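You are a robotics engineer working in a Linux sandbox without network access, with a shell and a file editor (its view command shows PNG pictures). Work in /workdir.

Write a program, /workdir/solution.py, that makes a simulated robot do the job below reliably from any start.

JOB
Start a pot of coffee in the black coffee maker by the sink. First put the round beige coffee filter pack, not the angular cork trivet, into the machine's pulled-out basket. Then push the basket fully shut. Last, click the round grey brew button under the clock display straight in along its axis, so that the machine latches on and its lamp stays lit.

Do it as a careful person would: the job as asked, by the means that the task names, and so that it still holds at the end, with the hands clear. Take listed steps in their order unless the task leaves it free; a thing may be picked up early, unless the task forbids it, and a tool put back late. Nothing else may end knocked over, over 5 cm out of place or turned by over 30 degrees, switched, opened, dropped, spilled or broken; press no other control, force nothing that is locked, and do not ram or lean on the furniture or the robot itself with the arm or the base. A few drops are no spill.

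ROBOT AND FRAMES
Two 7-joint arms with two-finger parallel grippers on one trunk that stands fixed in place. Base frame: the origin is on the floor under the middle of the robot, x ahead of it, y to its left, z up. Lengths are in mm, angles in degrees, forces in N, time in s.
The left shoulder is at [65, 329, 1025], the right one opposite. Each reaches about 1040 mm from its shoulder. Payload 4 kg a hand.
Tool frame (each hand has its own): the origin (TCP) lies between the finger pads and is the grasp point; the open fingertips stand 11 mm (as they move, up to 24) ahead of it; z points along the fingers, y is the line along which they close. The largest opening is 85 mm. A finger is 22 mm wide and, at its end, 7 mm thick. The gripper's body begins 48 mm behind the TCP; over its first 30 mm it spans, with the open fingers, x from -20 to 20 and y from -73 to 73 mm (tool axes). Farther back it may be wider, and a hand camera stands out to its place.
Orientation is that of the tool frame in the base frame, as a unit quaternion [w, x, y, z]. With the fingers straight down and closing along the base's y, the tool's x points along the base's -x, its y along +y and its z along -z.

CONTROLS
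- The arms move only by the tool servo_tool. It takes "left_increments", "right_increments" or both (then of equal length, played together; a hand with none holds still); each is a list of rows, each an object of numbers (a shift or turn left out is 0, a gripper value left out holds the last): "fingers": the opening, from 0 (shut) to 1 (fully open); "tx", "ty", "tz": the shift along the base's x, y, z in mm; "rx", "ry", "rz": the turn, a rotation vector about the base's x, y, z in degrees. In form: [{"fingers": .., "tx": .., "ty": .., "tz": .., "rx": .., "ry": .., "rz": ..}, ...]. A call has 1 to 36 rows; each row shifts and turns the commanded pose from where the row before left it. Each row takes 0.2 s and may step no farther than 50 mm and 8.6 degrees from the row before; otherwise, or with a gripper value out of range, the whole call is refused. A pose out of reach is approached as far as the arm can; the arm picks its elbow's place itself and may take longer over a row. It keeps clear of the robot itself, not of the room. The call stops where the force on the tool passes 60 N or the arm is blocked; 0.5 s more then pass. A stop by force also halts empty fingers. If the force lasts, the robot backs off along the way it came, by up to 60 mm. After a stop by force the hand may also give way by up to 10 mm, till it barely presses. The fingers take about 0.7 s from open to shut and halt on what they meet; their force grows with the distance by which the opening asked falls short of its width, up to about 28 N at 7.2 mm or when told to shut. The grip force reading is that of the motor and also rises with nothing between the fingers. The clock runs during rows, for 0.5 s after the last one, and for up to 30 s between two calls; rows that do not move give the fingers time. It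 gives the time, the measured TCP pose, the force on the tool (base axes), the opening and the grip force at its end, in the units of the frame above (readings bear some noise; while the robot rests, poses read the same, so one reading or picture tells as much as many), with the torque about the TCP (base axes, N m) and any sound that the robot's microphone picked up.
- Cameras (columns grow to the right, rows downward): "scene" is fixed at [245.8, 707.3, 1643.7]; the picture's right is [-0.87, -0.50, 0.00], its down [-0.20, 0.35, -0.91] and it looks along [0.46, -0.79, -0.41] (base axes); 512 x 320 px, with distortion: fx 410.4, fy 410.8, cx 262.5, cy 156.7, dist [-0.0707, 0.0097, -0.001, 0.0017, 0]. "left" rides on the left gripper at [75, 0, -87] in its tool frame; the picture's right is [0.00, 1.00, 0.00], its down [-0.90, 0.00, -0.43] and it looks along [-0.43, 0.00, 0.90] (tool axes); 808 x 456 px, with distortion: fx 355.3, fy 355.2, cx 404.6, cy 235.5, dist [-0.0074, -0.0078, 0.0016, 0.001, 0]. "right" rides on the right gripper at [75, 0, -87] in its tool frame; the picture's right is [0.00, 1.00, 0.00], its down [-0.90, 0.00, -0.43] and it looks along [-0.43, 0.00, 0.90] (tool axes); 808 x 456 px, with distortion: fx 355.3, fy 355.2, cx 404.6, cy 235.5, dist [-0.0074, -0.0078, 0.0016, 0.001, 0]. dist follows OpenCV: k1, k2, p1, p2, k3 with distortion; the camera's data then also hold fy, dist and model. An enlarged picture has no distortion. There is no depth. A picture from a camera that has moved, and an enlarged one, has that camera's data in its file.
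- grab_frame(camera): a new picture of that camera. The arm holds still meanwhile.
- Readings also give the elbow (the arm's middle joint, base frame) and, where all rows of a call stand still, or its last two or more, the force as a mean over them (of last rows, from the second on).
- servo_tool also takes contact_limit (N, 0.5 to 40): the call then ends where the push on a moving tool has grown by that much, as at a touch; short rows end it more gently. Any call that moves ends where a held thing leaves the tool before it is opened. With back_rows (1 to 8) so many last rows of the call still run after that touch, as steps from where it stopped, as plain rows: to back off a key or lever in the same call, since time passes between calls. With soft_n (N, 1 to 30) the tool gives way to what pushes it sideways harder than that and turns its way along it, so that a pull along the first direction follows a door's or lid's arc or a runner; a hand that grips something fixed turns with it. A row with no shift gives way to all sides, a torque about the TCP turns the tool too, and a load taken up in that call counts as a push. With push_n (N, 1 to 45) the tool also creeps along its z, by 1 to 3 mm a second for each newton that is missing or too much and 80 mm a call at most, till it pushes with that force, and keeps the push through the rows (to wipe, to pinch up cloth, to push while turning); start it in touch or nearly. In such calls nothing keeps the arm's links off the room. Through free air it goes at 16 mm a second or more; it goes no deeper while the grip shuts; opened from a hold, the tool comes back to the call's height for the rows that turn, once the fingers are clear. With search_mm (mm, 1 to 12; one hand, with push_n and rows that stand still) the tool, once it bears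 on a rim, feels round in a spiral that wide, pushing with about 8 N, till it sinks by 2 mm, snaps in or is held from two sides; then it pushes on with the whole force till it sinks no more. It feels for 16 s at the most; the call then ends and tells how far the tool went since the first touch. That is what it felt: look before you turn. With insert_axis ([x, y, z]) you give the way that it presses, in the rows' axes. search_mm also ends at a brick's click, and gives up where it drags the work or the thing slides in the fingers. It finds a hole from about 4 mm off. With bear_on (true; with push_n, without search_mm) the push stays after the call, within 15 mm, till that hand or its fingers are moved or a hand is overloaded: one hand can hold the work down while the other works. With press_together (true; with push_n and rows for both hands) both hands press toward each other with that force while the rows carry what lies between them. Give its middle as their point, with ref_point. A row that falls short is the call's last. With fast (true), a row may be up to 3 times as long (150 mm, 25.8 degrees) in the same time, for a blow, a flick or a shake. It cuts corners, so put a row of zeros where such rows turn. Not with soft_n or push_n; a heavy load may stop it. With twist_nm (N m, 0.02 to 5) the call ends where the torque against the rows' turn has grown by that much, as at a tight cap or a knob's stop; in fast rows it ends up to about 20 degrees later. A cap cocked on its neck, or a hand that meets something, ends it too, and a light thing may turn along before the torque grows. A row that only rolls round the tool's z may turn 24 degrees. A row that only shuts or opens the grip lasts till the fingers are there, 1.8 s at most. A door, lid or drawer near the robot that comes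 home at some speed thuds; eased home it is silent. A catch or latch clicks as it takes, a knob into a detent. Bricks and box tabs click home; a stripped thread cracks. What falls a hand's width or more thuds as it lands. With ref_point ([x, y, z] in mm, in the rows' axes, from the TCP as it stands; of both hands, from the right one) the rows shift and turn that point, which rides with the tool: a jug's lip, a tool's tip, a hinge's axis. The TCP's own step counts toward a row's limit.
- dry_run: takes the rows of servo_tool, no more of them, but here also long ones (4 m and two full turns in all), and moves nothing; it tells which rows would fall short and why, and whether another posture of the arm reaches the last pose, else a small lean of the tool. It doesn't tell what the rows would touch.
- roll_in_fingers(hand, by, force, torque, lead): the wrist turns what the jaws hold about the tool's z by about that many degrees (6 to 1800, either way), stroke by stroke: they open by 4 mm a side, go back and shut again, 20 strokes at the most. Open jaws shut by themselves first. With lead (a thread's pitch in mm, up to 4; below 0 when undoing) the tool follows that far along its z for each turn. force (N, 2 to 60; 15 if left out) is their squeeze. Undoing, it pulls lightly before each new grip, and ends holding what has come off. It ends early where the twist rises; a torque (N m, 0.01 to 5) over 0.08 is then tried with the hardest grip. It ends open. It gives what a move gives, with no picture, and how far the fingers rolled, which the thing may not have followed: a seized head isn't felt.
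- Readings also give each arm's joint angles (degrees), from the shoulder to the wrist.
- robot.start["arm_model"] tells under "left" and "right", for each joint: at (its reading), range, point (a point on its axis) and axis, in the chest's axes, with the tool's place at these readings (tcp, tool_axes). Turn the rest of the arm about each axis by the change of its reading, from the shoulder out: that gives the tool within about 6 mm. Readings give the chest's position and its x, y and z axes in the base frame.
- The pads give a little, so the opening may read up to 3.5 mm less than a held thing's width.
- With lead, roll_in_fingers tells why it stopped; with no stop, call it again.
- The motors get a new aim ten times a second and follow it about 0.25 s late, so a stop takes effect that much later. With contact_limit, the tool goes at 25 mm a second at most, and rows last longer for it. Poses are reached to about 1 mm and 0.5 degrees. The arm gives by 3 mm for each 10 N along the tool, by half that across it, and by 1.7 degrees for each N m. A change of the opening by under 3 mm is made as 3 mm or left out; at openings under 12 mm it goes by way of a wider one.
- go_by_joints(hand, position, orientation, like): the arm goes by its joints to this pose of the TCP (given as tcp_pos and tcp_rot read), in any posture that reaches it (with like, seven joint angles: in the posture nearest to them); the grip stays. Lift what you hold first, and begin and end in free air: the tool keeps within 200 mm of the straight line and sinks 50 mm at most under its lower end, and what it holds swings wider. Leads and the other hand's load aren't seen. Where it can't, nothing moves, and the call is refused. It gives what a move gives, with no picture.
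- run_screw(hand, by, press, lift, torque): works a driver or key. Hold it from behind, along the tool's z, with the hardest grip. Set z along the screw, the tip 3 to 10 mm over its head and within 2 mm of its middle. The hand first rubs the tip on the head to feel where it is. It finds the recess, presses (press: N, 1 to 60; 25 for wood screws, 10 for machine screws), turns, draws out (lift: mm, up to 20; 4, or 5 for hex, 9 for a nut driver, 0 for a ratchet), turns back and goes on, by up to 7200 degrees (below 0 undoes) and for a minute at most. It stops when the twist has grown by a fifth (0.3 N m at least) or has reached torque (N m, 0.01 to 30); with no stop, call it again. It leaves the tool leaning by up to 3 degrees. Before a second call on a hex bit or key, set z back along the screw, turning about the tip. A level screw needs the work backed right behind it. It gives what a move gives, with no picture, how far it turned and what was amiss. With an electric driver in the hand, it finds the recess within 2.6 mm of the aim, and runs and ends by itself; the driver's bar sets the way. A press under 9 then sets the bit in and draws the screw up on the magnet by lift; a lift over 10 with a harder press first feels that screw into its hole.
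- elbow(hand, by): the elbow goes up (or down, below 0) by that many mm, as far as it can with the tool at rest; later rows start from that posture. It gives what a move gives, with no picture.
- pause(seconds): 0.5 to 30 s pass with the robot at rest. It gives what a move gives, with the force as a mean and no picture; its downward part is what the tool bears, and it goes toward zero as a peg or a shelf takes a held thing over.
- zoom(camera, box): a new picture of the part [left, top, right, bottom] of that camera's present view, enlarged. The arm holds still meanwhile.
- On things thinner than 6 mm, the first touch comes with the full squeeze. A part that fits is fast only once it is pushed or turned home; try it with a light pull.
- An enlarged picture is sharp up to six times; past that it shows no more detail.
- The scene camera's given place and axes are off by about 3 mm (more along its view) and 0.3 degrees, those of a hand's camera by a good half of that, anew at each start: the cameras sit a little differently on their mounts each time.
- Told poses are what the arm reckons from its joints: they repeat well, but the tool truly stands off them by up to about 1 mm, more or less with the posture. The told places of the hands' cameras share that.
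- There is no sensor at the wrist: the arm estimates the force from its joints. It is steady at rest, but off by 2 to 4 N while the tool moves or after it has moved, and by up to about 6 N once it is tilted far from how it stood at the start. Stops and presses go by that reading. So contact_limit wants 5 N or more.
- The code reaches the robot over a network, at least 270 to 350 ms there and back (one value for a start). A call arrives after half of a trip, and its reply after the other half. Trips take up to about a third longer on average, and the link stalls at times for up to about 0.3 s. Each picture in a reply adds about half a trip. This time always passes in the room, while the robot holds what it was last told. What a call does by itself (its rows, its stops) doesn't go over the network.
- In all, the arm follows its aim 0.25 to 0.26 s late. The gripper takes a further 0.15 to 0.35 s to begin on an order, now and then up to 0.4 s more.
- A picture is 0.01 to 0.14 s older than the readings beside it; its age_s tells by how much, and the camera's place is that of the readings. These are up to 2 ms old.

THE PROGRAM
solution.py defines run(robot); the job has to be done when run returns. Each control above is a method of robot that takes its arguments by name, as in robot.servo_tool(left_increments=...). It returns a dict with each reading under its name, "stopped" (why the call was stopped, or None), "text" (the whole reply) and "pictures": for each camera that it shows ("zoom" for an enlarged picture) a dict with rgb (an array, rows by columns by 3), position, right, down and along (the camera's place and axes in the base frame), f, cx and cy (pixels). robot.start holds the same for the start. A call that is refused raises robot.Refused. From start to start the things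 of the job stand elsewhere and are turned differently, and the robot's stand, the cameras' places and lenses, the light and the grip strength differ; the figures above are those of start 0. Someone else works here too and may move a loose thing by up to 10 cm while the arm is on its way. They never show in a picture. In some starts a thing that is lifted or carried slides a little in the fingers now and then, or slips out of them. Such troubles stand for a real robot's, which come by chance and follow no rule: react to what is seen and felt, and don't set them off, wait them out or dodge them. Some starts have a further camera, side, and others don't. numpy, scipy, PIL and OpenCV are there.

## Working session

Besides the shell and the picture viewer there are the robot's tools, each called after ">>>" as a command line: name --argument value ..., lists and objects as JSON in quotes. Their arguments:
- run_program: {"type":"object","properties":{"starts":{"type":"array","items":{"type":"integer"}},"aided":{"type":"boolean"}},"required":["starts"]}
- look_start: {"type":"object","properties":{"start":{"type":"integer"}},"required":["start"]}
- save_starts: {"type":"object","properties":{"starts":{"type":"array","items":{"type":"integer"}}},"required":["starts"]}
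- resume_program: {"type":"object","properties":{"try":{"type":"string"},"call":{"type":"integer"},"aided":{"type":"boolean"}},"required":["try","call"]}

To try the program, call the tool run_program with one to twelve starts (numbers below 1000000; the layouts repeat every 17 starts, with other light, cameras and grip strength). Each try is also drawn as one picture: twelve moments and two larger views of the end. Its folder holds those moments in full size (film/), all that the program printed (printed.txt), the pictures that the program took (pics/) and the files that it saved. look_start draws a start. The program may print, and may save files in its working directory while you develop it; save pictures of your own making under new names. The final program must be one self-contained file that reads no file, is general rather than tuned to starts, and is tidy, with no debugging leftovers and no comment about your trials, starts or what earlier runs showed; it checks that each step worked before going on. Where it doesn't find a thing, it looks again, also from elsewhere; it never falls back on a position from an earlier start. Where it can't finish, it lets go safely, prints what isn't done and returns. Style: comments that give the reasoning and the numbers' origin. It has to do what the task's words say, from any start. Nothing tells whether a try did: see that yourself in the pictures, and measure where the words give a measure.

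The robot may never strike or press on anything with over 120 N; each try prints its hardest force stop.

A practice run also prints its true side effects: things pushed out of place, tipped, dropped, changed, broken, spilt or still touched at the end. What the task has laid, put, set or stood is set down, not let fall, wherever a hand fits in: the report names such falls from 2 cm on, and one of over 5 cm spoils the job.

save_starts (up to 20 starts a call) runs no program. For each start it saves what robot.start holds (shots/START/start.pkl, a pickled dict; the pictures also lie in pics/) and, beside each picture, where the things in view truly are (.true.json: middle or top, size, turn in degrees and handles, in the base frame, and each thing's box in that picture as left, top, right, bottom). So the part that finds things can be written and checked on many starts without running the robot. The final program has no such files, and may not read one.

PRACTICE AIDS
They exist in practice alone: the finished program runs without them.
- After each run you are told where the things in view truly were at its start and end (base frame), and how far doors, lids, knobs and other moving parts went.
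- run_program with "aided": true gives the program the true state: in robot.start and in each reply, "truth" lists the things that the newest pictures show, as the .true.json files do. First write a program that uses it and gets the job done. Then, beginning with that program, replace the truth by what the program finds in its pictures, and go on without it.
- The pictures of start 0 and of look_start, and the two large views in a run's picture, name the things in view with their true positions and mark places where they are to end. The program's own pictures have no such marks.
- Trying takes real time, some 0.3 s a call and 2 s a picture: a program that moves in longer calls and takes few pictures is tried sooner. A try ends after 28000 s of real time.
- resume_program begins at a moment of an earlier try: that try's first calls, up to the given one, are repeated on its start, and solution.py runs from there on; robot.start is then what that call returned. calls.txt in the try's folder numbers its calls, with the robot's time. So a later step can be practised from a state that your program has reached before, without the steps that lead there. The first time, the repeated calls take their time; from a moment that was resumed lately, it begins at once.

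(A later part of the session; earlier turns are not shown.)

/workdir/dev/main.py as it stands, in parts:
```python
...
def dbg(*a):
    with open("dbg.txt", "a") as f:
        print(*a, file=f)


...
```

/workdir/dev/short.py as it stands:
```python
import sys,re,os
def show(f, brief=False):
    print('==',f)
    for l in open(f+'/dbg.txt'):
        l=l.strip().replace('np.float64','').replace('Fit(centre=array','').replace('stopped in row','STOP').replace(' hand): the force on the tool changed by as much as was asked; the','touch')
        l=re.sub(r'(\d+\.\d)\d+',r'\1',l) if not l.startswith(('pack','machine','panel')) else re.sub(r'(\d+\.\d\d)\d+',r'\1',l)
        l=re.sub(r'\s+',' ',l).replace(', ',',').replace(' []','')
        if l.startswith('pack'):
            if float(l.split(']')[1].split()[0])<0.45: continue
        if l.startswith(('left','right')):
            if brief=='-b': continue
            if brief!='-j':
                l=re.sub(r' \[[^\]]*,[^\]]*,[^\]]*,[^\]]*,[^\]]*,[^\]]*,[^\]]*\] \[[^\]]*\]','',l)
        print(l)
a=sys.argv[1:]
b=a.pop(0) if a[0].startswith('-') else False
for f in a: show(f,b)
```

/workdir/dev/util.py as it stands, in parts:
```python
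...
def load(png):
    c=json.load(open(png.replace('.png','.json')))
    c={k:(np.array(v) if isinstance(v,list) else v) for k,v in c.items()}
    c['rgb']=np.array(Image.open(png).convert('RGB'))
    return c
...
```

```bash
cd /workdir && python dev/sum.py 'runs/017*' | cut -c1-420; python dev/short.py -j runs/017_start112 | cut -c1-230 | tail -45
```

```text
017_start102 h-33.2 | g6/48 83.5/4N 82.8/10N slide [1 0 -2] slide [0 0 -0] in basket [-1 0 3] push 1 open -0.3 <click> press 2 lamp 239 226
017_start103 h-33.4 | g6/48 79.9/3N 79.6/6N 79.2/10N slide [1 2 -1] slide [0 2 -1] 78.5/17N in basket [-1 -0 5] push -1 open -0.7 <click> press 4 lamp 255 240
017_start104 h-32.7 | g6/48 83.2/4N 82.8/9N slide [1 0 -1] slide [1 0 -1] in basket [1 -0 -4] push -3 open 0.2 <click> press 3 lamp 250 219
017_start105 h-34.1 | g5/48 81.5/1N 81.2/5N 80.9/8N slide [-0 -1 -0] slide [1 -1 -1] in basket [-0 1 -1] push -1 open -1.7 <click> press 4 lamp 231 218
017_start106 h-32.4 | g7/48 82.8/3N 82.5/5N 82.1/10N slide [1 -1 -1] slide [1 -0 -1] in basket [-2 1 -2] push -5 open 0.6 <click> press 3 lamp 255 235
017_start107 h-33.3 | g6/48 83.2/4N 82.8/9N slide [1 -1 -1] slide [1 -1 -1] in basket [-2 0 2] push -4 open -0.2 <click> press 3 lamp 240 216
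017_start108 h-33.1 | g6/45 83.3/6N 82.9/10N slide [2 -1 -1] slide [2 -1 -1] in basket [-0 1 -4] push -0 open -0.2 <click> press 2 lamp 255 234
017_start109 h-32.8 | g6/45 83.7/5N 83.2/9N slide [1 -1 -1] slide [1 -0 -1] 82.3/7N in basket [0 -0 -3] push -5 open 0.0 <click> press 3 lamp 255 234
017_start110 h-32.9 | g6/48 82.0/2N 81.6/6N 81.2/10N slide [1 -1 -0] slide [1 -2 -1] in basket [-2 -0 -2] push -5 open 0.1 <click> press 1 lamp 255 243
017_start111 h-32.5 | g7/48 83.1/6N 82.8/11N slide [1 -1 -2] slide [1 -1 -1] in basket [1 -1 -4] push -4 open 0.3 <click> press 3 lamp 254 240
017_start112 h-33.2 | g6/40 open 135.0 | g30/40 80.9/2N 79.9/8N slide [-1 5 -9] open 139.0 | g18/32 82.8/4N LEFT@[ 891.1 -173.5  937. ] 82.3/10N slide [2 2 -0] open 133.6 | g6/48 83.3/4N LEFT@[ 701.5 -114.2  937.1] 82.3/10N slide [2 1 -2] slide [1 2 -1] in basket [-1 2 -1]
017_start113 h-33.2 | g6/48 83.2/4N 82.7/9N slide [1 0 -1] slide [1 0 -1] in basket [-0 -1 -3] push -1 open -0.2 <click> press 1 lamp 255 236
right 143.3 [ 699.3 -114.5 960.8] [0.5,0.3,-0.9] 85.2 0.0 [-117.6,-49.0,-117.3,107.8,-133.7,25.2,97.7] [195.8,-39.0,1297.0]
right 144.4 [ 689.6 -116.8 960. ] [0.8,-0.2,1.5] 85.2 0.0 [-116.2,-49.1,-115.8,109.7,-134.5,26.4,98.2] [188.9,-34.9,1296.1]
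left 146.2 [ 705.2 148.5 1170.2] [-1.1,4.5,0.4] 85.2 0.0 [-134.4,-47.5,-103.6,111.8,-143.4,86.3,114.3] [270.9,95.9,1305.0]
panel ([ 830.72,66.21,1170.30]),support=(0.91),seen=(1.0)) ([ 836.12 ,-97.05,1156.22]),support=(0.52),seen=(1.0)) 133.59
left 148.5 [ 596.2 219.5 1170.2] [1.8,3.6,-0.4] 85.2 0.0 [-138.7,-38.6,-97.0,129.9,-129.8,102.3,125.0] [253.0,144.1,1350.1]
right 151.1 [ 526.9 -127.5 1101.3] [0.9,0.4,-1.0] 85.2 0.1 [-113.1,-3.1,-144.9,115.1,-128.8,-24.4,112.8] [55.1,-299.0,1445.0]
pack [ 701.5 -112.8 930.3] 0.93 1.0 244 200 143
grasp [ 700.8 -112.9 931.3] 5.7 48
right 154.8 [ 631.6 -120.6 960.4] [0.3,-0.6,-1.0] 85.2 0.1 [-143.4,-26.4,-162.4,106.9,-152.0,-8.7,135.6] [200.9,-203.0,1400.9]
pack [ 701.9 -114. 929.5] 0.96 1.0 217 173 118
pack [599.6 -60.7 938.5] 0.56 0.35 134 88 47
right 159.3 [ 670.8 -117.6 940.3] [-0.5,0.8,-0.5] 85.2 0.1 [-147.0,-31.9,-164.5,101.8,-151.1,-7.2,135.4] [238.0,-193.0,1381.1]
pack [ 701.5 -114.3 929.4] 0.99 1.0 148 109 64
right 162.9 [ 701.7 -114.3 942. ] [-0.8,1.0,-0.8] 85.2 0.1 [-153.7,-34.2,-171.9,95.5,-150.9,-11.3,138.1] [265.1,-209.0,1372.2]
pack [ 701.1 -114.1 930.2] 0.98 0.6 194 159 114
right 167.2 [ 702.1 -114.1 935.5] [-0.7,0.7,1.1] 85.2 0.5 [-152.8,-34.9,-170.6,96.0,-150.3,-10.1,137.0] [266.0,-204.0,1369.1] STOP 15 (righttouch
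right 168.6 [ 701.8 -114.3 937.3] [-0.4,0.0,-0.5] 85.2 0.0 [-152.3,-34.8,-170.3,95.7,-150.4,-10.7,136.5] [265.1,-202.1,1370.0]
right 171.0 [ 701.5 -114.2 937.1] [-0.1,-0.1,-0.1] 83.3 4.4 [-152.3,-34.8,-170.2,95.8,-150.3,-10.7,136.5] [265.1,-202.1,1370.0] STOP 5 (right hand): the held thing left the tool; the commanded pose is now the
right 173.1 [ 701.5 -114.3 937.4] [-0.6,-0.3,0.3] 85.2 0.0 [-152.3,-34.8,-170.3,95.8,-150.3,-10.7,136.4] [265.1,-202.1,1370.0]
right 175.3 [ 701.3 -114.2 937.7] [-0.4,-0.3,2.7] 82.3 9.9 [-152.3,-34.7,-170.2,95.8,-150.2,-10.7,136.4] [265.1,-202.1,1370.0]
right 177.1 [ 701.3 -114.4 962.4] [-0.3,-0.5,-1.4] 82.3 10.2 [-154.5,-32.5,-173.7,94.2,-150.3,-14.8,137.9] [257.0,-216.2,1378.9]
pack [ 703.3 -113.5 953.2] 1.0 0.56 193 157 109
pack [ 703.3 -113.5 953.3] 1.0 0.56 193 157 109
pack [ 703.3 -113.5 953.3] 1.0 0.56 193 157 109
slide [ 2.0 0.8 -1.7]
right 178.8 [ 702.1 -110.1 963.1] [-0.7,-1.3,-0.7] 82.3 9.9 [-154.1,-32.6,-173.8,93.7,-150.1,-15.2,137.4] [257.0,-213.9,1379.0]
right 182.1 [ 702. -111.2 1186.3] [0.1,-0.1,-0.3] 82.3 9.7 [-153.4,-23.1,-171.6,66.1,-172.0,-50.3,163.1] [199.9,-240.2,1410.9]
pack [ 703.4 -109.4 1178.2] 1.0 0.57 159 107 51
pack [ 703.4 -109.4 1178.1] 1.0 0.57 159 107 51
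pack [ 703.4 -109.4 1178.3] 1.0 0.57 159 107 51
slide [ 1.3 1.8 -0.6 ]
right 185.6 [ 834.7 -98.2 1172.7] [0.1,-1.4,-1.0] 82.3 9.5 [-160.5,-45.8,-174.2,28.8,-176.4,-63.9,168.5] [339.2,-212.0,1317.9]
right 188.8 [ 834.6 -97.5 1148.3] [-0.2,-0.9,1.3] 82.3 10.3 [-160.0,-44.6,-173.8,35.8,-176.2,-58.2,167.9] [331.9,-212.0,1323.9]
right 194.1 [ 834.3 -97.5 1140.2] [-0.4,-0.3,1.3] 82.3 9.8 [-159.9,-44.1,-173.7,38.2,-176.2,-56.2,167.7] [329.0,-212.0,1326.0] STOP 22 (righttouch
right 195.9 [ 834.3 -97.4 1140. ] [-0.2,0.1,-0.1] 85.2 0.1 [-159.9,-44.1,-173.7,38.3,-176.2,-56.1,167.7] [329.0,-212.0,1326.0]
right 197.9 [ 834.5 -97.5 1185.6] [0.3,1.3,0.8] 85.2 0.1 [-160.8,-46.9,-174.5,24.1,-176.4,-67.5,168.7] [345.1,-211.9,1311.8]
right 200.3 [ 692.1 -112.5 1188.8] [1.4,-0.7,-1.2] 85.2 0.0 [-151.9,-21.5,-169.8,68.4,-172.6,-49.2,163.0] [188.9,-240.9,1415.8]
right 201.8 [ 691.7 -111. 1196.2] [-0.9,-0.7,-0.4] 85.2 0.0 [-146.2,-17.5,-165.1,80.0,-165.8,-33.3,155.8] [156.9,-244.2,1426.0]
pack [ 835.6 -95.1 1132.7] 0.86 1.0 155 115 72
pack [ 835.6 -95.1 1132.7] 0.86 1.0 155 115 72
in basket [-0.5 1.9 -1.3]
right 203.8 [ 686.1 -137.6 1179.4] [0.7,0.2,-0.3] 0.0 28.1 [-160.6,-12.4,-175.7,96.3,-174.8,-11.5,175.1] [140.1,-283.0,1436.0]
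right 204.9 [ 687.3 -138.4 1178.9] [0.5,0.5,-1.8] 0.0 28.4 [-161.0,-12.5,-176.0,96.7,-175.0,-10.6,175.3] [140.1,-283.0,1436.0]
right 207.8 [ 687.2 -138.1 1178.8] [0.6,0.6,-1.9] 85.2 0.1 [-161.0,-12.5,-176.0,96.7,-175.0,-10.6,175.3] [141.0,-282.7,1436.0]
left 208.8 [ 596.5 219.3 1170.5] [0.3,3.6,0.3] 85.2 0.1 [-138.7,-38.6,-96.9,129.7,-129.7,102.4,124.9] [253.0,144.1,1350.1]
```

```bash
cd /workdir && python dev/short.py -j runs/017_start112 | grep -E '^(right|grasp)' | cut -c1-150 | head -60; echo; python dev/short.py -j runs/017_start113 | grep -E '^(right|grasp)' | cut -c1-150; python - <<'EOF'
import pickle
s=pickle.load(open('/workdir/shots/0/start.pkl','rb'))
print(s['arm_model']['right'])
EOF
```

```text
right 27.5 [ 373.6 -335.4 1129.6] [0.7,1.5,-1.2] 85.2 0.0 [-118.1,-2.8,-110.5,90.0,-2.7,88.8,13.6] [60.0,-299.9,1445.0]
right 30.3 [ 524.9 -133. 1101.7] [0.8,-0.2,0.0] 85.2 0.1 [-104.4,-2.9,-135.4,114.9,48.3,24.2,-64.4] [50.9,-301.0,1444.9]
grasp [ 817.1 -194.5 931.3] 5.7 40
right 35.2 [ 747.3 -201.1 960.1] [-0.4,0.9,-0.1] 85.2 0.1 [-163.9,-34.0,-170.9,98.8,30.1,-2.4,-35.6] [282.0,-246.9,1372.8]
right 37.6 [ 746.9 -200.9 960.5] [-0.4,1.1,0.3] 85.2 0.1 [-163.8,-34.0,-170.8,99.0,30.0,-2.6,-35.6] [282.0,-246.9,1372.8]
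right 39.1 [ 698.9 -205.6 961.1] [1.9,0.0,0.3] 85.2 0.2 [-157.8,-29.7,-163.7,108.2,28.0,-7.7,-35.2] [247.9,-234.0,1389.0]
right 45.8 [ 526.4 -129.8 1100.8] [0.8,-1.5,-0.4] 85.2 0.1 [-89.6,-4.9,-118.7,114.7,42.4,21.7,-59.2] [45.0,-288.0,1444.0]
grasp [ 888.1 -172.8 931.3] 29.7 40
right 53.1 [ 828. -206.3 959.5] [-1.4,-0.8,-1.4] 85.2 0.1 [-159.2,-51.2,-135.5,76.5,-92.9,50.3,88.3] [363.0,-197.9,1285.0]
right 57.5 [ 860.4 -189.1 941.3] [-0.3,-0.2,-0.4] 85.2 0.0 [-160.2,-55.9,-136.9,69.1,-92.4,48.5,83.9] [384.2,-196.1,1256.8]
right 61.1 [ 890.5 -175.7 939.5] [0.0,-1.3,0.2] 85.2 0.1 [-161.2,-59.9,-135.9,59.9,-90.3,49.2,76.9] [401.8,-196.9,1232.1]
right 65.5 [ 890.4 -175.4 935.4] [-0.5,0.0,1.1] 85.2 0.1 [-160.9,-60.2,-135.7,60.4,-91.0,48.7,77.2] [402.1,-193.9,1230.2] STOP 15 (righttouch
right 66.9 [ 890.8 -174.8 937.6] [-0.3,0.3,-1.4] 85.2 0.1 [-160.8,-60.2,-135.3,59.7,-89.9,49.1,75.8] [402.1,-193.9,1230.2]
right 68.7 [ 890.8 -175. 937.4] [-0.3,0.3,-1.4] 81.1 0.1 [-160.8,-60.2,-135.3,59.8,-90.0,49.1,75.9] [402.1,-193.9,1230.2]
right 71.0 [ 890.8 -175. 937.4] [-0.3,0.2,-1.5] 85.2 0.1 [-160.8,-60.2,-135.3,59.8,-90.0,49.1,75.9] [402.1,-193.9,1230.2]
right 73.0 [ 890.8 -174.9 937.4] [-0.3,0.3,-1.4] 80.9 1.6 [-160.8,-60.2,-135.3,59.8,-90.0,49.1,75.9] [401.1,-193.9,1230.0]
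right 75.2 [ 890.8 -174.9 937.4] [-0.3,0.3,-1.5] 85.2 0.0 [-160.8,-60.2,-135.3,59.8,-90.0,49.1,75.9] [401.1,-193.9,1230.0]
right 77.9 [ 890.9 -175.1 937.7] [-0.6,0.4,-1.2] 79.9 7.6 [-160.8,-60.2,-135.3,59.8,-90.1,49.1,76.0] [401.1,-193.9,1230.0]
right 79.8 [ 890.7 -174.8 962.4] [0.8,-1.1,-1.4] 79.9 7.1 [-160.5,-58.9,-133.7,58.2,-87.9,50.8,72.6] [396.2,-194.1,1238.0]
right 83.0 [ 891.1 -174.9 945.8] [0.4,0.0,1.0] 79.9 7.2 [-160.5,-59.9,-134.3,59.2,-89.7,49.9,74.7] [399.9,-192.9,1232.0]
right 87.2 [ 890.6 -174.9 937.6] [-0.9,0.2,3.2] 79.9 7.3 [-160.5,-60.4,-134.4,59.7,-90.7,49.5,75.9] [402.0,-191.8,1227.9] STOP 17 (righttouch
right 89.3 [ 890.6 -174.9 937.7] [-0.8,0.3,2.4] 85.2 0.1 [-160.5,-60.4,-134.4,59.8,-90.7,49.5,75.9] [402.0,-191.8,1227.9]
right 90.7 [ 890.2 -175.3 961.2] [-0.2,-0.4,-1.1] 85.2 0.0 [-160.3,-59.1,-132.9,58.4,-88.7,51.1,72.8] [396.9,-191.9,1237.0]
right 93.2 [ 757. -250.8 959.5] [1.0,0.3,0.1] 85.2 0.1 [-159.1,-44.7,-132.7,92.3,-96.8,54.4,102.0] [334.0,-207.9,1321.0]
right 100.6 [ 524.8 -133.4 1101. ] [0.8,-0.8,0.8] 85.2 0.2 [-74.6,-33.0,-75.1,114.7,-56.8,30.7,31.8] [-11.8,-106.9,1375.0]
grasp [ 887.9 -172.1 931.3] 17.7 32
right 106.6 [ 821.7 -193.4 960.5] [0.4,-0.2,-0.6] 85.2 0.1 [-146.0,-53.8,-124.4,88.8,-117.8,44.4,95.7] [335.9,-126.0,1269.2]
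right 111.0 [ 859.2 -182.3 940.3] [-0.1,0.0,-0.3] 85.2 0.1 [-148.2,-58.7,-126.3,81.2,-119.0,42.0,93.2] [360.0,-126.0,1239.0]
right 114.5 [ 890.9 -173.7 940.7] [-0.9,-0.1,-0.9] 85.2 0.1 [-150.3,-61.4,-126.6,72.6,-113.5,39.9,84.8] [375.1,-132.1,1221.0]
right 118.5 [ 890.9 -173.9 935.2] [-0.1,0.1,2.0] 85.2 0.1 [-150.3,-62.1,-126.4,73.0,-115.3,40.3,86.0] [377.0,-131.1,1217.0] STOP 13 (righttouch
right 119.9 [ 890.9 -173.6 936.8] [-0.2,0.3,0.0] 85.2 0.1 [-150.3,-61.9,-126.3,72.5,-113.6,40.1,84.6] [377.0,-130.9,1218.8]
right 122.1 [ 891.1 -173.5 937. ] [-0.1,-0.6,-0.3] 82.8 4.1 [-150.3,-61.9,-126.3,72.4,-113.4,40.2,84.3] [377.0,-130.9,1218.8] STOP 5 (right hand): the
right 124.4 [ 891.2 -173.4 937.2] [-0.1,-0.6,-0.4] 85.2 0.0 [-150.3,-61.9,-126.2,72.3,-113.4,40.1,84.2] [377.0,-130.9,1218.8]
right 126.6 [ 891.1 -173.6 937.8] [-0.3,-0.7,-0.2] 82.3 10.2 [-150.2,-61.8,-126.2,72.4,-113.3,40.1,84.2] [376.1,-131.0,1219.1]
right 128.5 [ 891. -174.2 962.1] [-0.5,0.5,-4.2] 82.3 9.5 [-150.0,-60.1,-125.0,71.4,-109.5,40.7,80.3] [370.1,-132.9,1230.0]
right 133.9 [ 699.6 -114.9 963.2] [0.1,-1.5,-0.3] 82.1 9.4 [-118.0,-48.2,-118.1,107.8,-134.2,24.5,98.8] [195.9,-43.0,1301.0]
right 136.5 [ 700.1 -115.1 946.2] [0.2,-0.9,0.0] 82.1 8.9 [-117.9,-51.2,-117.2,108.4,-136.9,27.1,99.3] [202.1,-29.9,1284.1]
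right 140.1 [ 700. -115.2 939.3] [0.4,-0.9,1.5] 82.1 10.3 [-117.8,-52.4,-116.9,108.6,-137.9,28.0,99.4] [203.9,-24.9,1277.2] STOP 14 (righttouch
right 141.9 [ 700. -115.2 939.3] [0.3,-1.1,0.3] 85.2 0.1 [-117.8,-52.4,-116.9,108.7,-137.9,28.0,99.4] [203.9,-24.9,1277.2]
right 143.3 [ 699.3 -114.5 960.8] [0.5,0.3,-0.9] 85.2 0.0 [-117.6,-49.0,-117.3,107.8,-133.7,25.2,97.7] [195.8,-39.0,1297.0]
right 144.4 [ 689.6 -116.8 960. ] [0.8,-0.2,1.5] 85.2 0.0 [-116.2,-49.1,-115.8,109.7,-134.5,26.4,98.2] [188.9,-34.9,1296.1]
right 151.1 [ 526.9 -127.5 1101.3] [0.9,0.4,-1.0] 85.2 0.1 [-113.1,-3.1,-144.9,115.1,-128.8,-24.4,112.8] [55.1,-299.0,1445.0]
grasp [ 700.8 -112.9 931.3] 5.7 48
right 154.8 [ 631.6 -120.6 960.4] [0.3,-0.6,-1.0] 85.2 0.1 [-143.4,-26.4,-162.4,106.9,-152.0,-8.7,135.6] [200.9,-203.0,1400.9]
right 159.3 [ 670.8 -117.6 940.3] [-0.5,0.8,-0.5] 85.2 0.1 [-147.0,-31.9,-164.5,101.8,-151.1,-7.2,135.4] [238.0,-193.0,1381.1]
right 162.9 [ 701.7 -114.3 942. ] [-0.8,1.0,-0.8] 85.2 0.1 [-153.7,-34.2,-171.9,95.5,-150.9,-11.3,138.1] [265.1,-209.0,1372.2]
right 167.2 [ 702.1 -114.1 935.5] [-0.7,0.7,1.1] 85.2 0.5 [-152.8,-34.9,-170.6,96.0,-150.3,-10.1,137.0] [266.0,-204.0,1369.1] STOP 15 (righttouch
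right 168.6 [ 701.8 -114.3 937.3] [-0.4,0.0,-0.5] 85.2 0.0 [-152.3,-34.8,-170.3,95.7,-150.4,-10.7,136.5] [265.1,-202.1,1370.0]
right 171.0 [ 701.5 -114.2 937.1] [-0.1,-0.1,-0.1] 83.3 4.4 [-152.3,-34.8,-170.2,95.8,-150.3,-10.7,136.5] [265.1,-202.1,1370.0] STOP 5 (right hand): t
right 173.1 [ 701.5 -114.3 937.4] [-0.6,-0.3,0.3] 85.2 0.0 [-152.3,-34.8,-170.3,95.8,-150.3,-10.7,136.4] [265.1,-202.1,1370.0]
right 175.3 [ 701.3 -114.2 937.7] [-0.4,-0.3,2.7] 82.3 9.9 [-152.3,-34.7,-170.2,95.8,-150.2,-10.7,136.4] [265.1,-202.1,1370.0]
right 177.1 [ 701.3 -114.4 962.4] [-0.3,-0.5,-1.4] 82.3 10.2 [-154.5,-32.5,-173.7,94.2,-150.3,-14.8,137.9] [257.0,-216.2,1378.9]
right 178.8 [ 702.1 -110.1 963.1] [-0.7,-1.3,-0.7] 82.3 9.9 [-154.1,-32.6,-173.8,93.7,-150.1,-15.2,137.4] [257.0,-213.9,1379.0]
right 182.1 [ 702. -111.2 1186.3] [0.1,-0.1,-0.3] 82.3 9.7 [-153.4,-23.1,-171.6,66.1,-172.0,-50.3,163.1] [199.9,-240.2,1410.9]
right 185.6 [ 834.7 -98.2 1172.7] [0.1,-1.4,-1.0] 82.3 9.5 [-160.5,-45.8,-174.2,28.8,-176.4,-63.9,168.5] [339.2,-212.0,1317.9]
right 188.8 [ 834.6 -97.5 1148.3] [-0.2,-0.9,1.3] 82.3 10.3 [-160.0,-44.6,-173.8,35.8,-176.2,-58.2,167.9] [331.9,-212.0,1323.9]
right 194.1 [ 834.3 -97.5 1140.2] [-0.4,-0.3,1.3] 82.3 9.8 [-159.9,-44.1,-173.7,38.2,-176.2,-56.2,167.7] [329.0,-212.0,1326.0] STOP 22 (righttouch
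right 195.9 [ 834.3 -97.4 1140. ] [-0.2,0.1,-0.1] 85.2 0.1 [-159.9,-44.1,-173.7,38.3,-176.2,-56.1,167.7] [329.0,-212.0,1326.0]
right 197.9 [ 834.5 -97.5 1185.6] [0.3,1.3,0.8] 85.2 0.1 [-160.8,-46.9,-174.5,24.1,-176.4,-67.5,168.7] [345.1,-211.9,1311.8]
right 200.3 [ 692.1 -112.5 1188.8] [1.4,-0.7,-1.2] 85.2 0.0 [-151.9,-21.5,-169.8,68.4,-172.6,-49.2,163.0] [188.9,-240.9,1415.8]

right 26.4 [ 498.8 -336.1 1129.5] [-1.2,0.0,0.5] 85.3 0.0 [16.6,17.7,26.1,71.2,-7.7,92.8,14.0] [187.0,-298.0,1425.0]
right 29.3 [ 525. -133.2 1101. ] [-1.1,1.7,-0.8] 85.3 0.1 [43.0,1.1,6.1,116.4,55.7,28.8,-73.3] [69.8,-327.9,1445.1]
grasp [702.4 -97.5 930.5] 5.8 48
right 33.1 [ 633.1 -105.5 959.4] [-2.1,2.0,1.2] 85.3 0.1 [36.2,26.4,10.4,106.5,53.6,12.7,-72.0] [214.9,-223.1,1401.0]
right 37.7 [673.4 -99.4 938.8] [-4.1,1.8,0.5] 85.3 0.0 [32.0,32.3,7.3,100.0,51.6,13.1,-68.5] [254.1,-214.9,1379.9]
right 41.3 [705.3 -95.7 938.8] [-1.6,2.2,-1.3] 85.3 0.0 [26.9,35.5,1.9,93.6,48.7,16.1,-63.1] [279.9,-224.2,1367.0]
right 44.8 [705.1 -95.7 935.3] [-2.2,2.5,0.8] 85.3 0.9 [27.5,35.8,2.7,93.8,48.9,15.5,-63.6] [281.0,-220.9,1365.9] STOP 11 (righttouch
right 46.2 [705. -95.4 937.2] [-0.9,2.0,-1.0] 85.3 0.0 [27.3,35.6,2.4,93.8,48.8,15.7,-63.4] [280.0,-222.1,1366.9]
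right 48.0 [704.9 -95.4 937.4] [-1.2,1.9,-0.5] 83.2 4.5 [27.3,35.6,2.4,93.8,48.8,15.8,-63.3] [280.0,-222.9,1367.0]
right 49.8 [704.9 -95.4 937.4] [-0.7,2.2,-1.1] 85.3 0.0 [27.3,35.6,2.4,93.8,48.8,15.8,-63.3] [280.0,-222.9,1367.0]
right 51.9 [705. -95.4 938.1] [-0.5,1.8,1.6] 82.7 8.8 [27.3,35.5,2.4,93.8,48.8,15.7,-63.4] [280.0,-222.9,1367.0]
right 53.7 [705.3 -95.6 962.5] [-0.2,1.5,-1.5] 82.7 8.2 [24.1,33.6,-2.4,91.7,45.9,20.3,-58.5] [275.0,-240.0,1374.9]
right 55.9 [ 698.6 -116.5 962.9] [-3.4,1.4,-1.6] 82.7 8.2 [22.3,32.0,-2.2,94.8,46.0,18.0,-57.5] [268.0,-251.0,1381.9]
right 59.1 [ 699.9 -116.6 1186.4] [-1.2,3.1,-1.2] 82.7 8.1 [12.6,23.5,-18.7,66.9,27.4,52.7,-30.6] [222.9,-299.1,1411.0]
right 62.7 [ 832.8 -103.7 1171.1] [-0.6,1.2,-0.8] 82.7 7.9 [15.0,46.5,-19.3,29.1,27.9,65.8,-19.8] [355.0,-257.0,1316.0]
right 65.9 [ 832.9 -104.1 1148.8] [-1.0,3.4,-0.1] 82.7 8.6 [14.1,45.3,-18.8,35.8,28.2,60.7,-21.9] [350.2,-263.1,1321.9]
right 70.5 [ 832.2 -104. 1140.8] [-0.2,3.0,0.3] 82.7 9.1 [13.8,44.7,-18.5,38.8,28.2,58.2,-22.9] [347.0,-265.0,1325.9] STOP 19 (righttouch
right 72.3 [ 832.3 -104.1 1140.5] [-1.2,2.3,-0.2] 85.3 0.1 [13.8,45.1,-18.7,37.5,27.9,59.4,-22.4] [349.9,-264.9,1322.9]
right 74.3 [ 832.3 -103.7 1185.7] [-1.4,3.2,1.1] 85.3 0.0 [15.9,47.8,-18.8,23.3,26.9,69.9,-17.9] [360.0,-251.0,1309.0]
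right 76.7 [ 689.8 -119.2 1186.6] [-2.0,3.1,0.0] 85.3 0.0 [12.4,22.1,-18.4,68.7,26.3,52.5,-30.4] [214.0,-302.0,1415.3]
right 78.1 [ 689.5 -117.4 1197.5] [-1.7,2.5,-0.2] 85.3 0.0 [16.4,17.2,-13.5,80.4,36.1,38.1,-41.9] [179.9,-301.0,1427.0]
right 81.4 [ 739.3 -239.1 1141.7] [-4.1,4.0,-2.6] 0.0 25.5 [-33.4,36.9,-28.5,93.4,86.3,-47.9,-48.9] [266.0,-473.2,1363.0]
right 82.6 [ 749.8 -221.1 1141.9] [-1.7,1.7,-2.8] 0.0 25.0 [-31.0,37.4,-28.9,92.7,84.0,-45.2,-47.8] [274.2,-464.9,1361.0]
right 90.6 [ 829.6 -102.6 1142.1] [-2.6,1.7,-1.4] 0.0 24.6 [-14.4,45.1,-29.2,77.4,81.1,-31.8,-50.0] [345.0,-410.1,1324.0]
right 91.6 [ 831.5 -99.7 1142.1] [-2.5,0.8,-0.1] 0.0 25.1 [-14.0,45.3,-29.1,76.9,81.2,-31.5,-50.2] [346.9,-408.0,1323.0]
right 97.0 [ 834.8 -94. 1142.4] [-3.8,1.7,-2.6] 0.0 25.2 [-13.1,45.6,-28.8,75.8,82.3,-30.8,-52.1] [349.2,-404.0,1321.1] STOP 22 (righttouch
right 98.8 [ 821.7 -114.2 1142.6] [-1.1,3.6,-2.7] 0.0 25.1 [-16.0,44.3,-29.1,79.0,81.7,-33.5,-50.0] [339.0,-417.1,1327.9]
right 102.9 [ 738.7 -238.6 1142.8] [-1.8,4.5,-3.2] 0.0 25.0 [-32.7,36.0,-27.7,94.0,85.4,-47.4,-48.8] [262.9,-468.0,1366.9]
{'at': [115.04, -40.02, 61.61, 92.75, 35.99, 105.54, 130.77], 'range': [[-175.0, 175.0], [-126.0, 126.0], [-175.0, 175.0], [2.0, 145.0], [-175.0, 175.0], [-117.0, 117.0], [-175.0, 175.0]], 'point': [[60.0, -330.0, -128.4], [64.9, -327.7, 0.0], [127.9, -447.6, 161.1], [180.6, -567.6, 325.8], [307.2, -413.0, 385.4], [373.7, -335.6, 413.9], [373.7, -335.4, 246.4]], 'axis': [[0.0, 0.0, 1.0], [-0.906, -0.4232, 0.0], [-0.2721, 0.5827, -0.7658], [-0.7158, 0.4092, 0.5658], [-0.6293, -0.7293, -0.2687], [-0.7571, 0.6533, -0.0002], [-0.0007, -0.0005, 1.0]], 'slides': [False, False, False, False, False, False, False], 'tcp': [373.8, -335.4, 104.4], 'tool_axes': [[-1.0, 0.0005, -0.0007], [0.0005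, 1.0, 0.0005], [0.0007, 0.0005, -1.0]]}
```

```bash
cd /workdir && cat > dev/joints.py <<'EOF'
import sys,re,glob,numpy as np
lim=np.array([175,126,175,145,175,117,175.])
for pat in sys.argv[1:]:
  for r in sorted(glob.glob(pat),key=lambda r:(r.split('_')[0],int(r.split('start')[1]))):
    try: L=open(r+'/dbg.txt').read().split('\n')
    except FileNotFoundError: continue
    out=r[5:].ljust(13)
    for side in ('left','right'):
        J=[];E=[]
        for l in L:
            if l.startswith(side+' '):
                b=re.findall(r'\[([^\]]*)\]',l)
                if len(b)>=4 and b[2].count(',')==6: J.append(eval(b[2])); E.append(eval(b[3]))
        if not J: continue
        J=np.array(J); m=(lim-np.abs(J)).min(axis=0)
        out+=f' {side[0]} '+' '.join('%4d'%v for v in J[0])+' | m '+' '.join('%3d'%v for v in m)+'  '
    print(out)
EOF
python dev/joints.py 'runs/008*' 'runs/009*' 'runs/013*' 'runs/015*' 'runs/017*'; grep -n "go_by_joints\|dry_run" -r dev/*.py | head
```

```text
008_start1    l -120   -2 -113   89   -2   89   35 | m  54  66  62   2 137  28 128   r   16   17   25   71   -7   92   12 | m 130  79 149  28  93  24  98  
008_start2    l   75   -5   71   92    5   89   23 | m  93  87 101   0 120  27 141   r   16   17   26   71   -7   92   12 | m 131  79 144  28  90  24  99  
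008_start3    l   68   -3   67   92    3   89   25 | m  92  86 101   0 116  28 137   r   16   17   25   71   -7   92   12 | m  98  79 125  12  14  24  19  
008_start4    l -122   -2 -114   90   -2   88   35 | m  52  66  60   2 138  28 128   r   16   17   25   71   -7   92   13 | m 129  80 149  28  93  24  98  
008_start6    l   68   -3   66   92    3   88   25 | m  91  84 101   0 121  28 139   r   69   -3   67   92    3   88    1 | m 105  52  81  29 126  28 112  
008_start7    l   72   -4   69   92    4   89   25 | m  92  83 101   1 119  28 143   r   16   17   26   71   -7   92   12 | m 130  73 126  30  73  24  97  
009_start3    l   68   -3   66   92    3   88   25 | m  92  85 102   0 116  28 137   r   16   17   25   71   -7   92   14 | m 118  43  66  23 100  24  82  
009_start8    l -118   -3 -110   90   -2   89   36 | m  56  68  64   2 137  28 127   r   16   17   26   71   -7   92   14 | m 131  79 142  29  88  24 101  
009_start9    l   71   -4   69   92    4   88   25 | m  92  87 101   0 116  28 138   r   16   17   25   71   -7   92   14 | m 116  46  72  23 116  24 103  
009_start11   l -119   -3 -111   89   -2   89   35 | m  55  66  63   2 137  28 128   r   69   -4   66   92    3   88    3 | m 105  50  75  28 103  28 102  
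009_start12   l -118   -3 -110   89   -2   89   35 | m  56  66  64   2 139  27 125   r   67   -3   65   92    3   88    4 | m 107  53  83  29 130  28 119  
009_start13   l   71   -4   69   92    4   88   25 | m  92  87 102   0 115  28 135   r   16   17   25   71   -7   92   14 | m 116  45  69  23 112  24  89  
009_start14   l -118   -3 -110   89   -2   89   36 | m  57  63  64   2 141  27 130   r -117   -3 -109   89   -3   89   15 | m   0  79   4  22  51  20  52  
009_start15   l -122   -2 -114   90   -2   88   35 | m  52  65  60   2 139  28 126   r   67   -3   65   92    3   88    3 | m  85  52  81  28 128  28 116  
009_start16   l -121   -2 -114   89   -2   89   35 | m  53  67  61   2 136  27 127   r   70   -3   68   92    3   89    4 | m 104  52  79  27 119  28 102  
013_start0    l   67   -3   65   92    3   88   25 | m  91  85 101   0 120  28 140   r   69   -4   67   92    3   88    2 | m 105  64  84  23  33  28  16  
013_start1    l -120   -2 -113   89   -2   88   35 | m  54  66  61   2 137  28 128   r   16   17   25   71   -7   92   13 | m  62  66  61  27  37  13   0  
013_start2    l   75   -5   71   92    5   89   23 | m  93  87 101   0 120  27 141   r   16   17   25   71   -7   92   14 | m 133  87 149  28 120  24 104  
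013_start4    l -122   -2 -114   90   -2   88   35 | m  52  66  60   2 137  28 127   r   16   17   25   70   -7   93   14 | m 133  79 144  27  87  24 101  
013_start6    l   68   -3   66   92    3   88   25 | m  91  85 101   0 121  28 139   r   70   -3   68   92    3   89    3 | m 103  84 107  28 129  28 117  
013_start7    l   72   -4   69   92    4   89   24 | m  92  84 101   0 121  28 140   r   16   17   25   71   -7   92   13 | m 121  51  78  29 125  24 111  
013_start8    l -120   -2 -113   90   -2   88   35 | m  54  67  61   2 136  28 128   r   16   17   25   71   -7   92   13 | m 132  80 143  29  88  24 103  
013_start11   l -119   -3 -111   89   -2   89   35 | m  55  68  63   2 137  28 127   r   70   -3   68   92    3   89    3 | m  62  66  58  26  45  13  -1  
013_start14   l -121   -2 -114   90   -2   88   35 | m  53  63  60   2 141  28 130   r -117   -3 -109   89   -3   89   15 | m   0  79   4  22  50  21  52  
015_start0    l   67   -3   65   92    3   88   25 | m  91  85 102   0 120  28 141   r   69   -4   67   92    3   88    2 | m 105  71 108  19  27  28  10  
015_start1    l -118   -3 -110   89   -2   89   35 | m  56  66  64   2 137  28 128   r   16   17   25   71   -7   92   14 | m 129  76 142  27  91  24  86  
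015_start2    l   75   -5   71   92    5   89   23 | m  93  87 101   0 119  27 138   r   16   17   25   71   -7   92   13 | m 121  87 149  24  34  24  17  
015_start3    l   68   -3   66   92    3   88   25 | m  92  85 102   0 116  28 137   r   16   17   25   71   -7   92   14 | m 138  95 144  23  97  24  83  
015_start4    l -119   -2 -112   90   -2   88   35 | m  55  67  62   2 137  28 127   r   16   17   25   71   -7   92   13 | m 133  77 139  27  91  24  84  
015_start6    l   68   -4   65   92    3   88   25 | m  92  84 102   0 121  28 138   r   70   -3   68   92    3   89    2 | m 102  47  73  28 116  27 110  
017_start102  l   67   -3   65   92    3   88   25 | m  91  85 102   0 119  28 140   r   70   -3   68   92    3   89    3 | m 104  48  72  27  99  27 101  
017_start103  l   76   -4   72   92    4   89   24 | m  93  87 101   0 120  27 140   r   16   17   25   71   -7   92   13 | m 132  79 149  28  91  24  99  
017_start104  l -122   -2 -114   89   -2   89   35 | m  52  68  60   2 136  27 128   r   68   -3   66   92    3   88    3 | m 106  53  79  28 121  28 105  
017_start105  l -121   -3 -113   89   -2   89   35 | m  13  57  23   2 122  27 125   r -118   -3 -109   89   -3   89   13 | m   0  75   1  24  49  19  57  
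017_start106  l -121   -2 -114   89   -2   89   35 | m  53  68  60   2 137  27 127   r -118   -4 -109   89   -3   89   15 | m  14  70   7  29  41  17  64  
017_start107  l   72   -4   69   92    4   89   25 | m  92  86 102   0 114  28 138   r   16   17   25   71   -7   92   13 | m 114  51  75  22 120  24 105  
017_start108  l   67   -3   65   92    3   88   25 | m  91  84 101   0 121  28 139   r   70   -4   68   92    3   89    3 | m 104  53  83  29 132  28 120  
017_start109  l -119   -3 -110   89   -3   89   36 | m  56  65  64   2 138  27 124   r -118   -3 -110   89   -3   89   14 | m   0  72   8  31  50  26  60  
017_start110  l   66   -3   65   92    3   89   26 | m  91  85 102   0 120  28 141   r   70   -4   68   92    3   88    3 | m 104  52  78  28 120  28 104  
017_start111  l   72   -4   69   92    4   89   25 | m  92  86 101   0 116  28 138   r   16   17   25   71   -7   92   14 | m 117  46  71  23 120  24 107  
017_start112  l  -61    3  -62   89    3   89   26 | m  33  43  71   2  13   8   7   r -118   -2 -110   90   -2   88   13 | m  11  63  -1  29  -1  28   0  
017_start113  l -118   -3 -110   89   -2   89   36 | m  56  67  64   2 137  27 128   r   16   17   26   71   -7   92   14 | m 132  78 145  28  88  24 101  
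```

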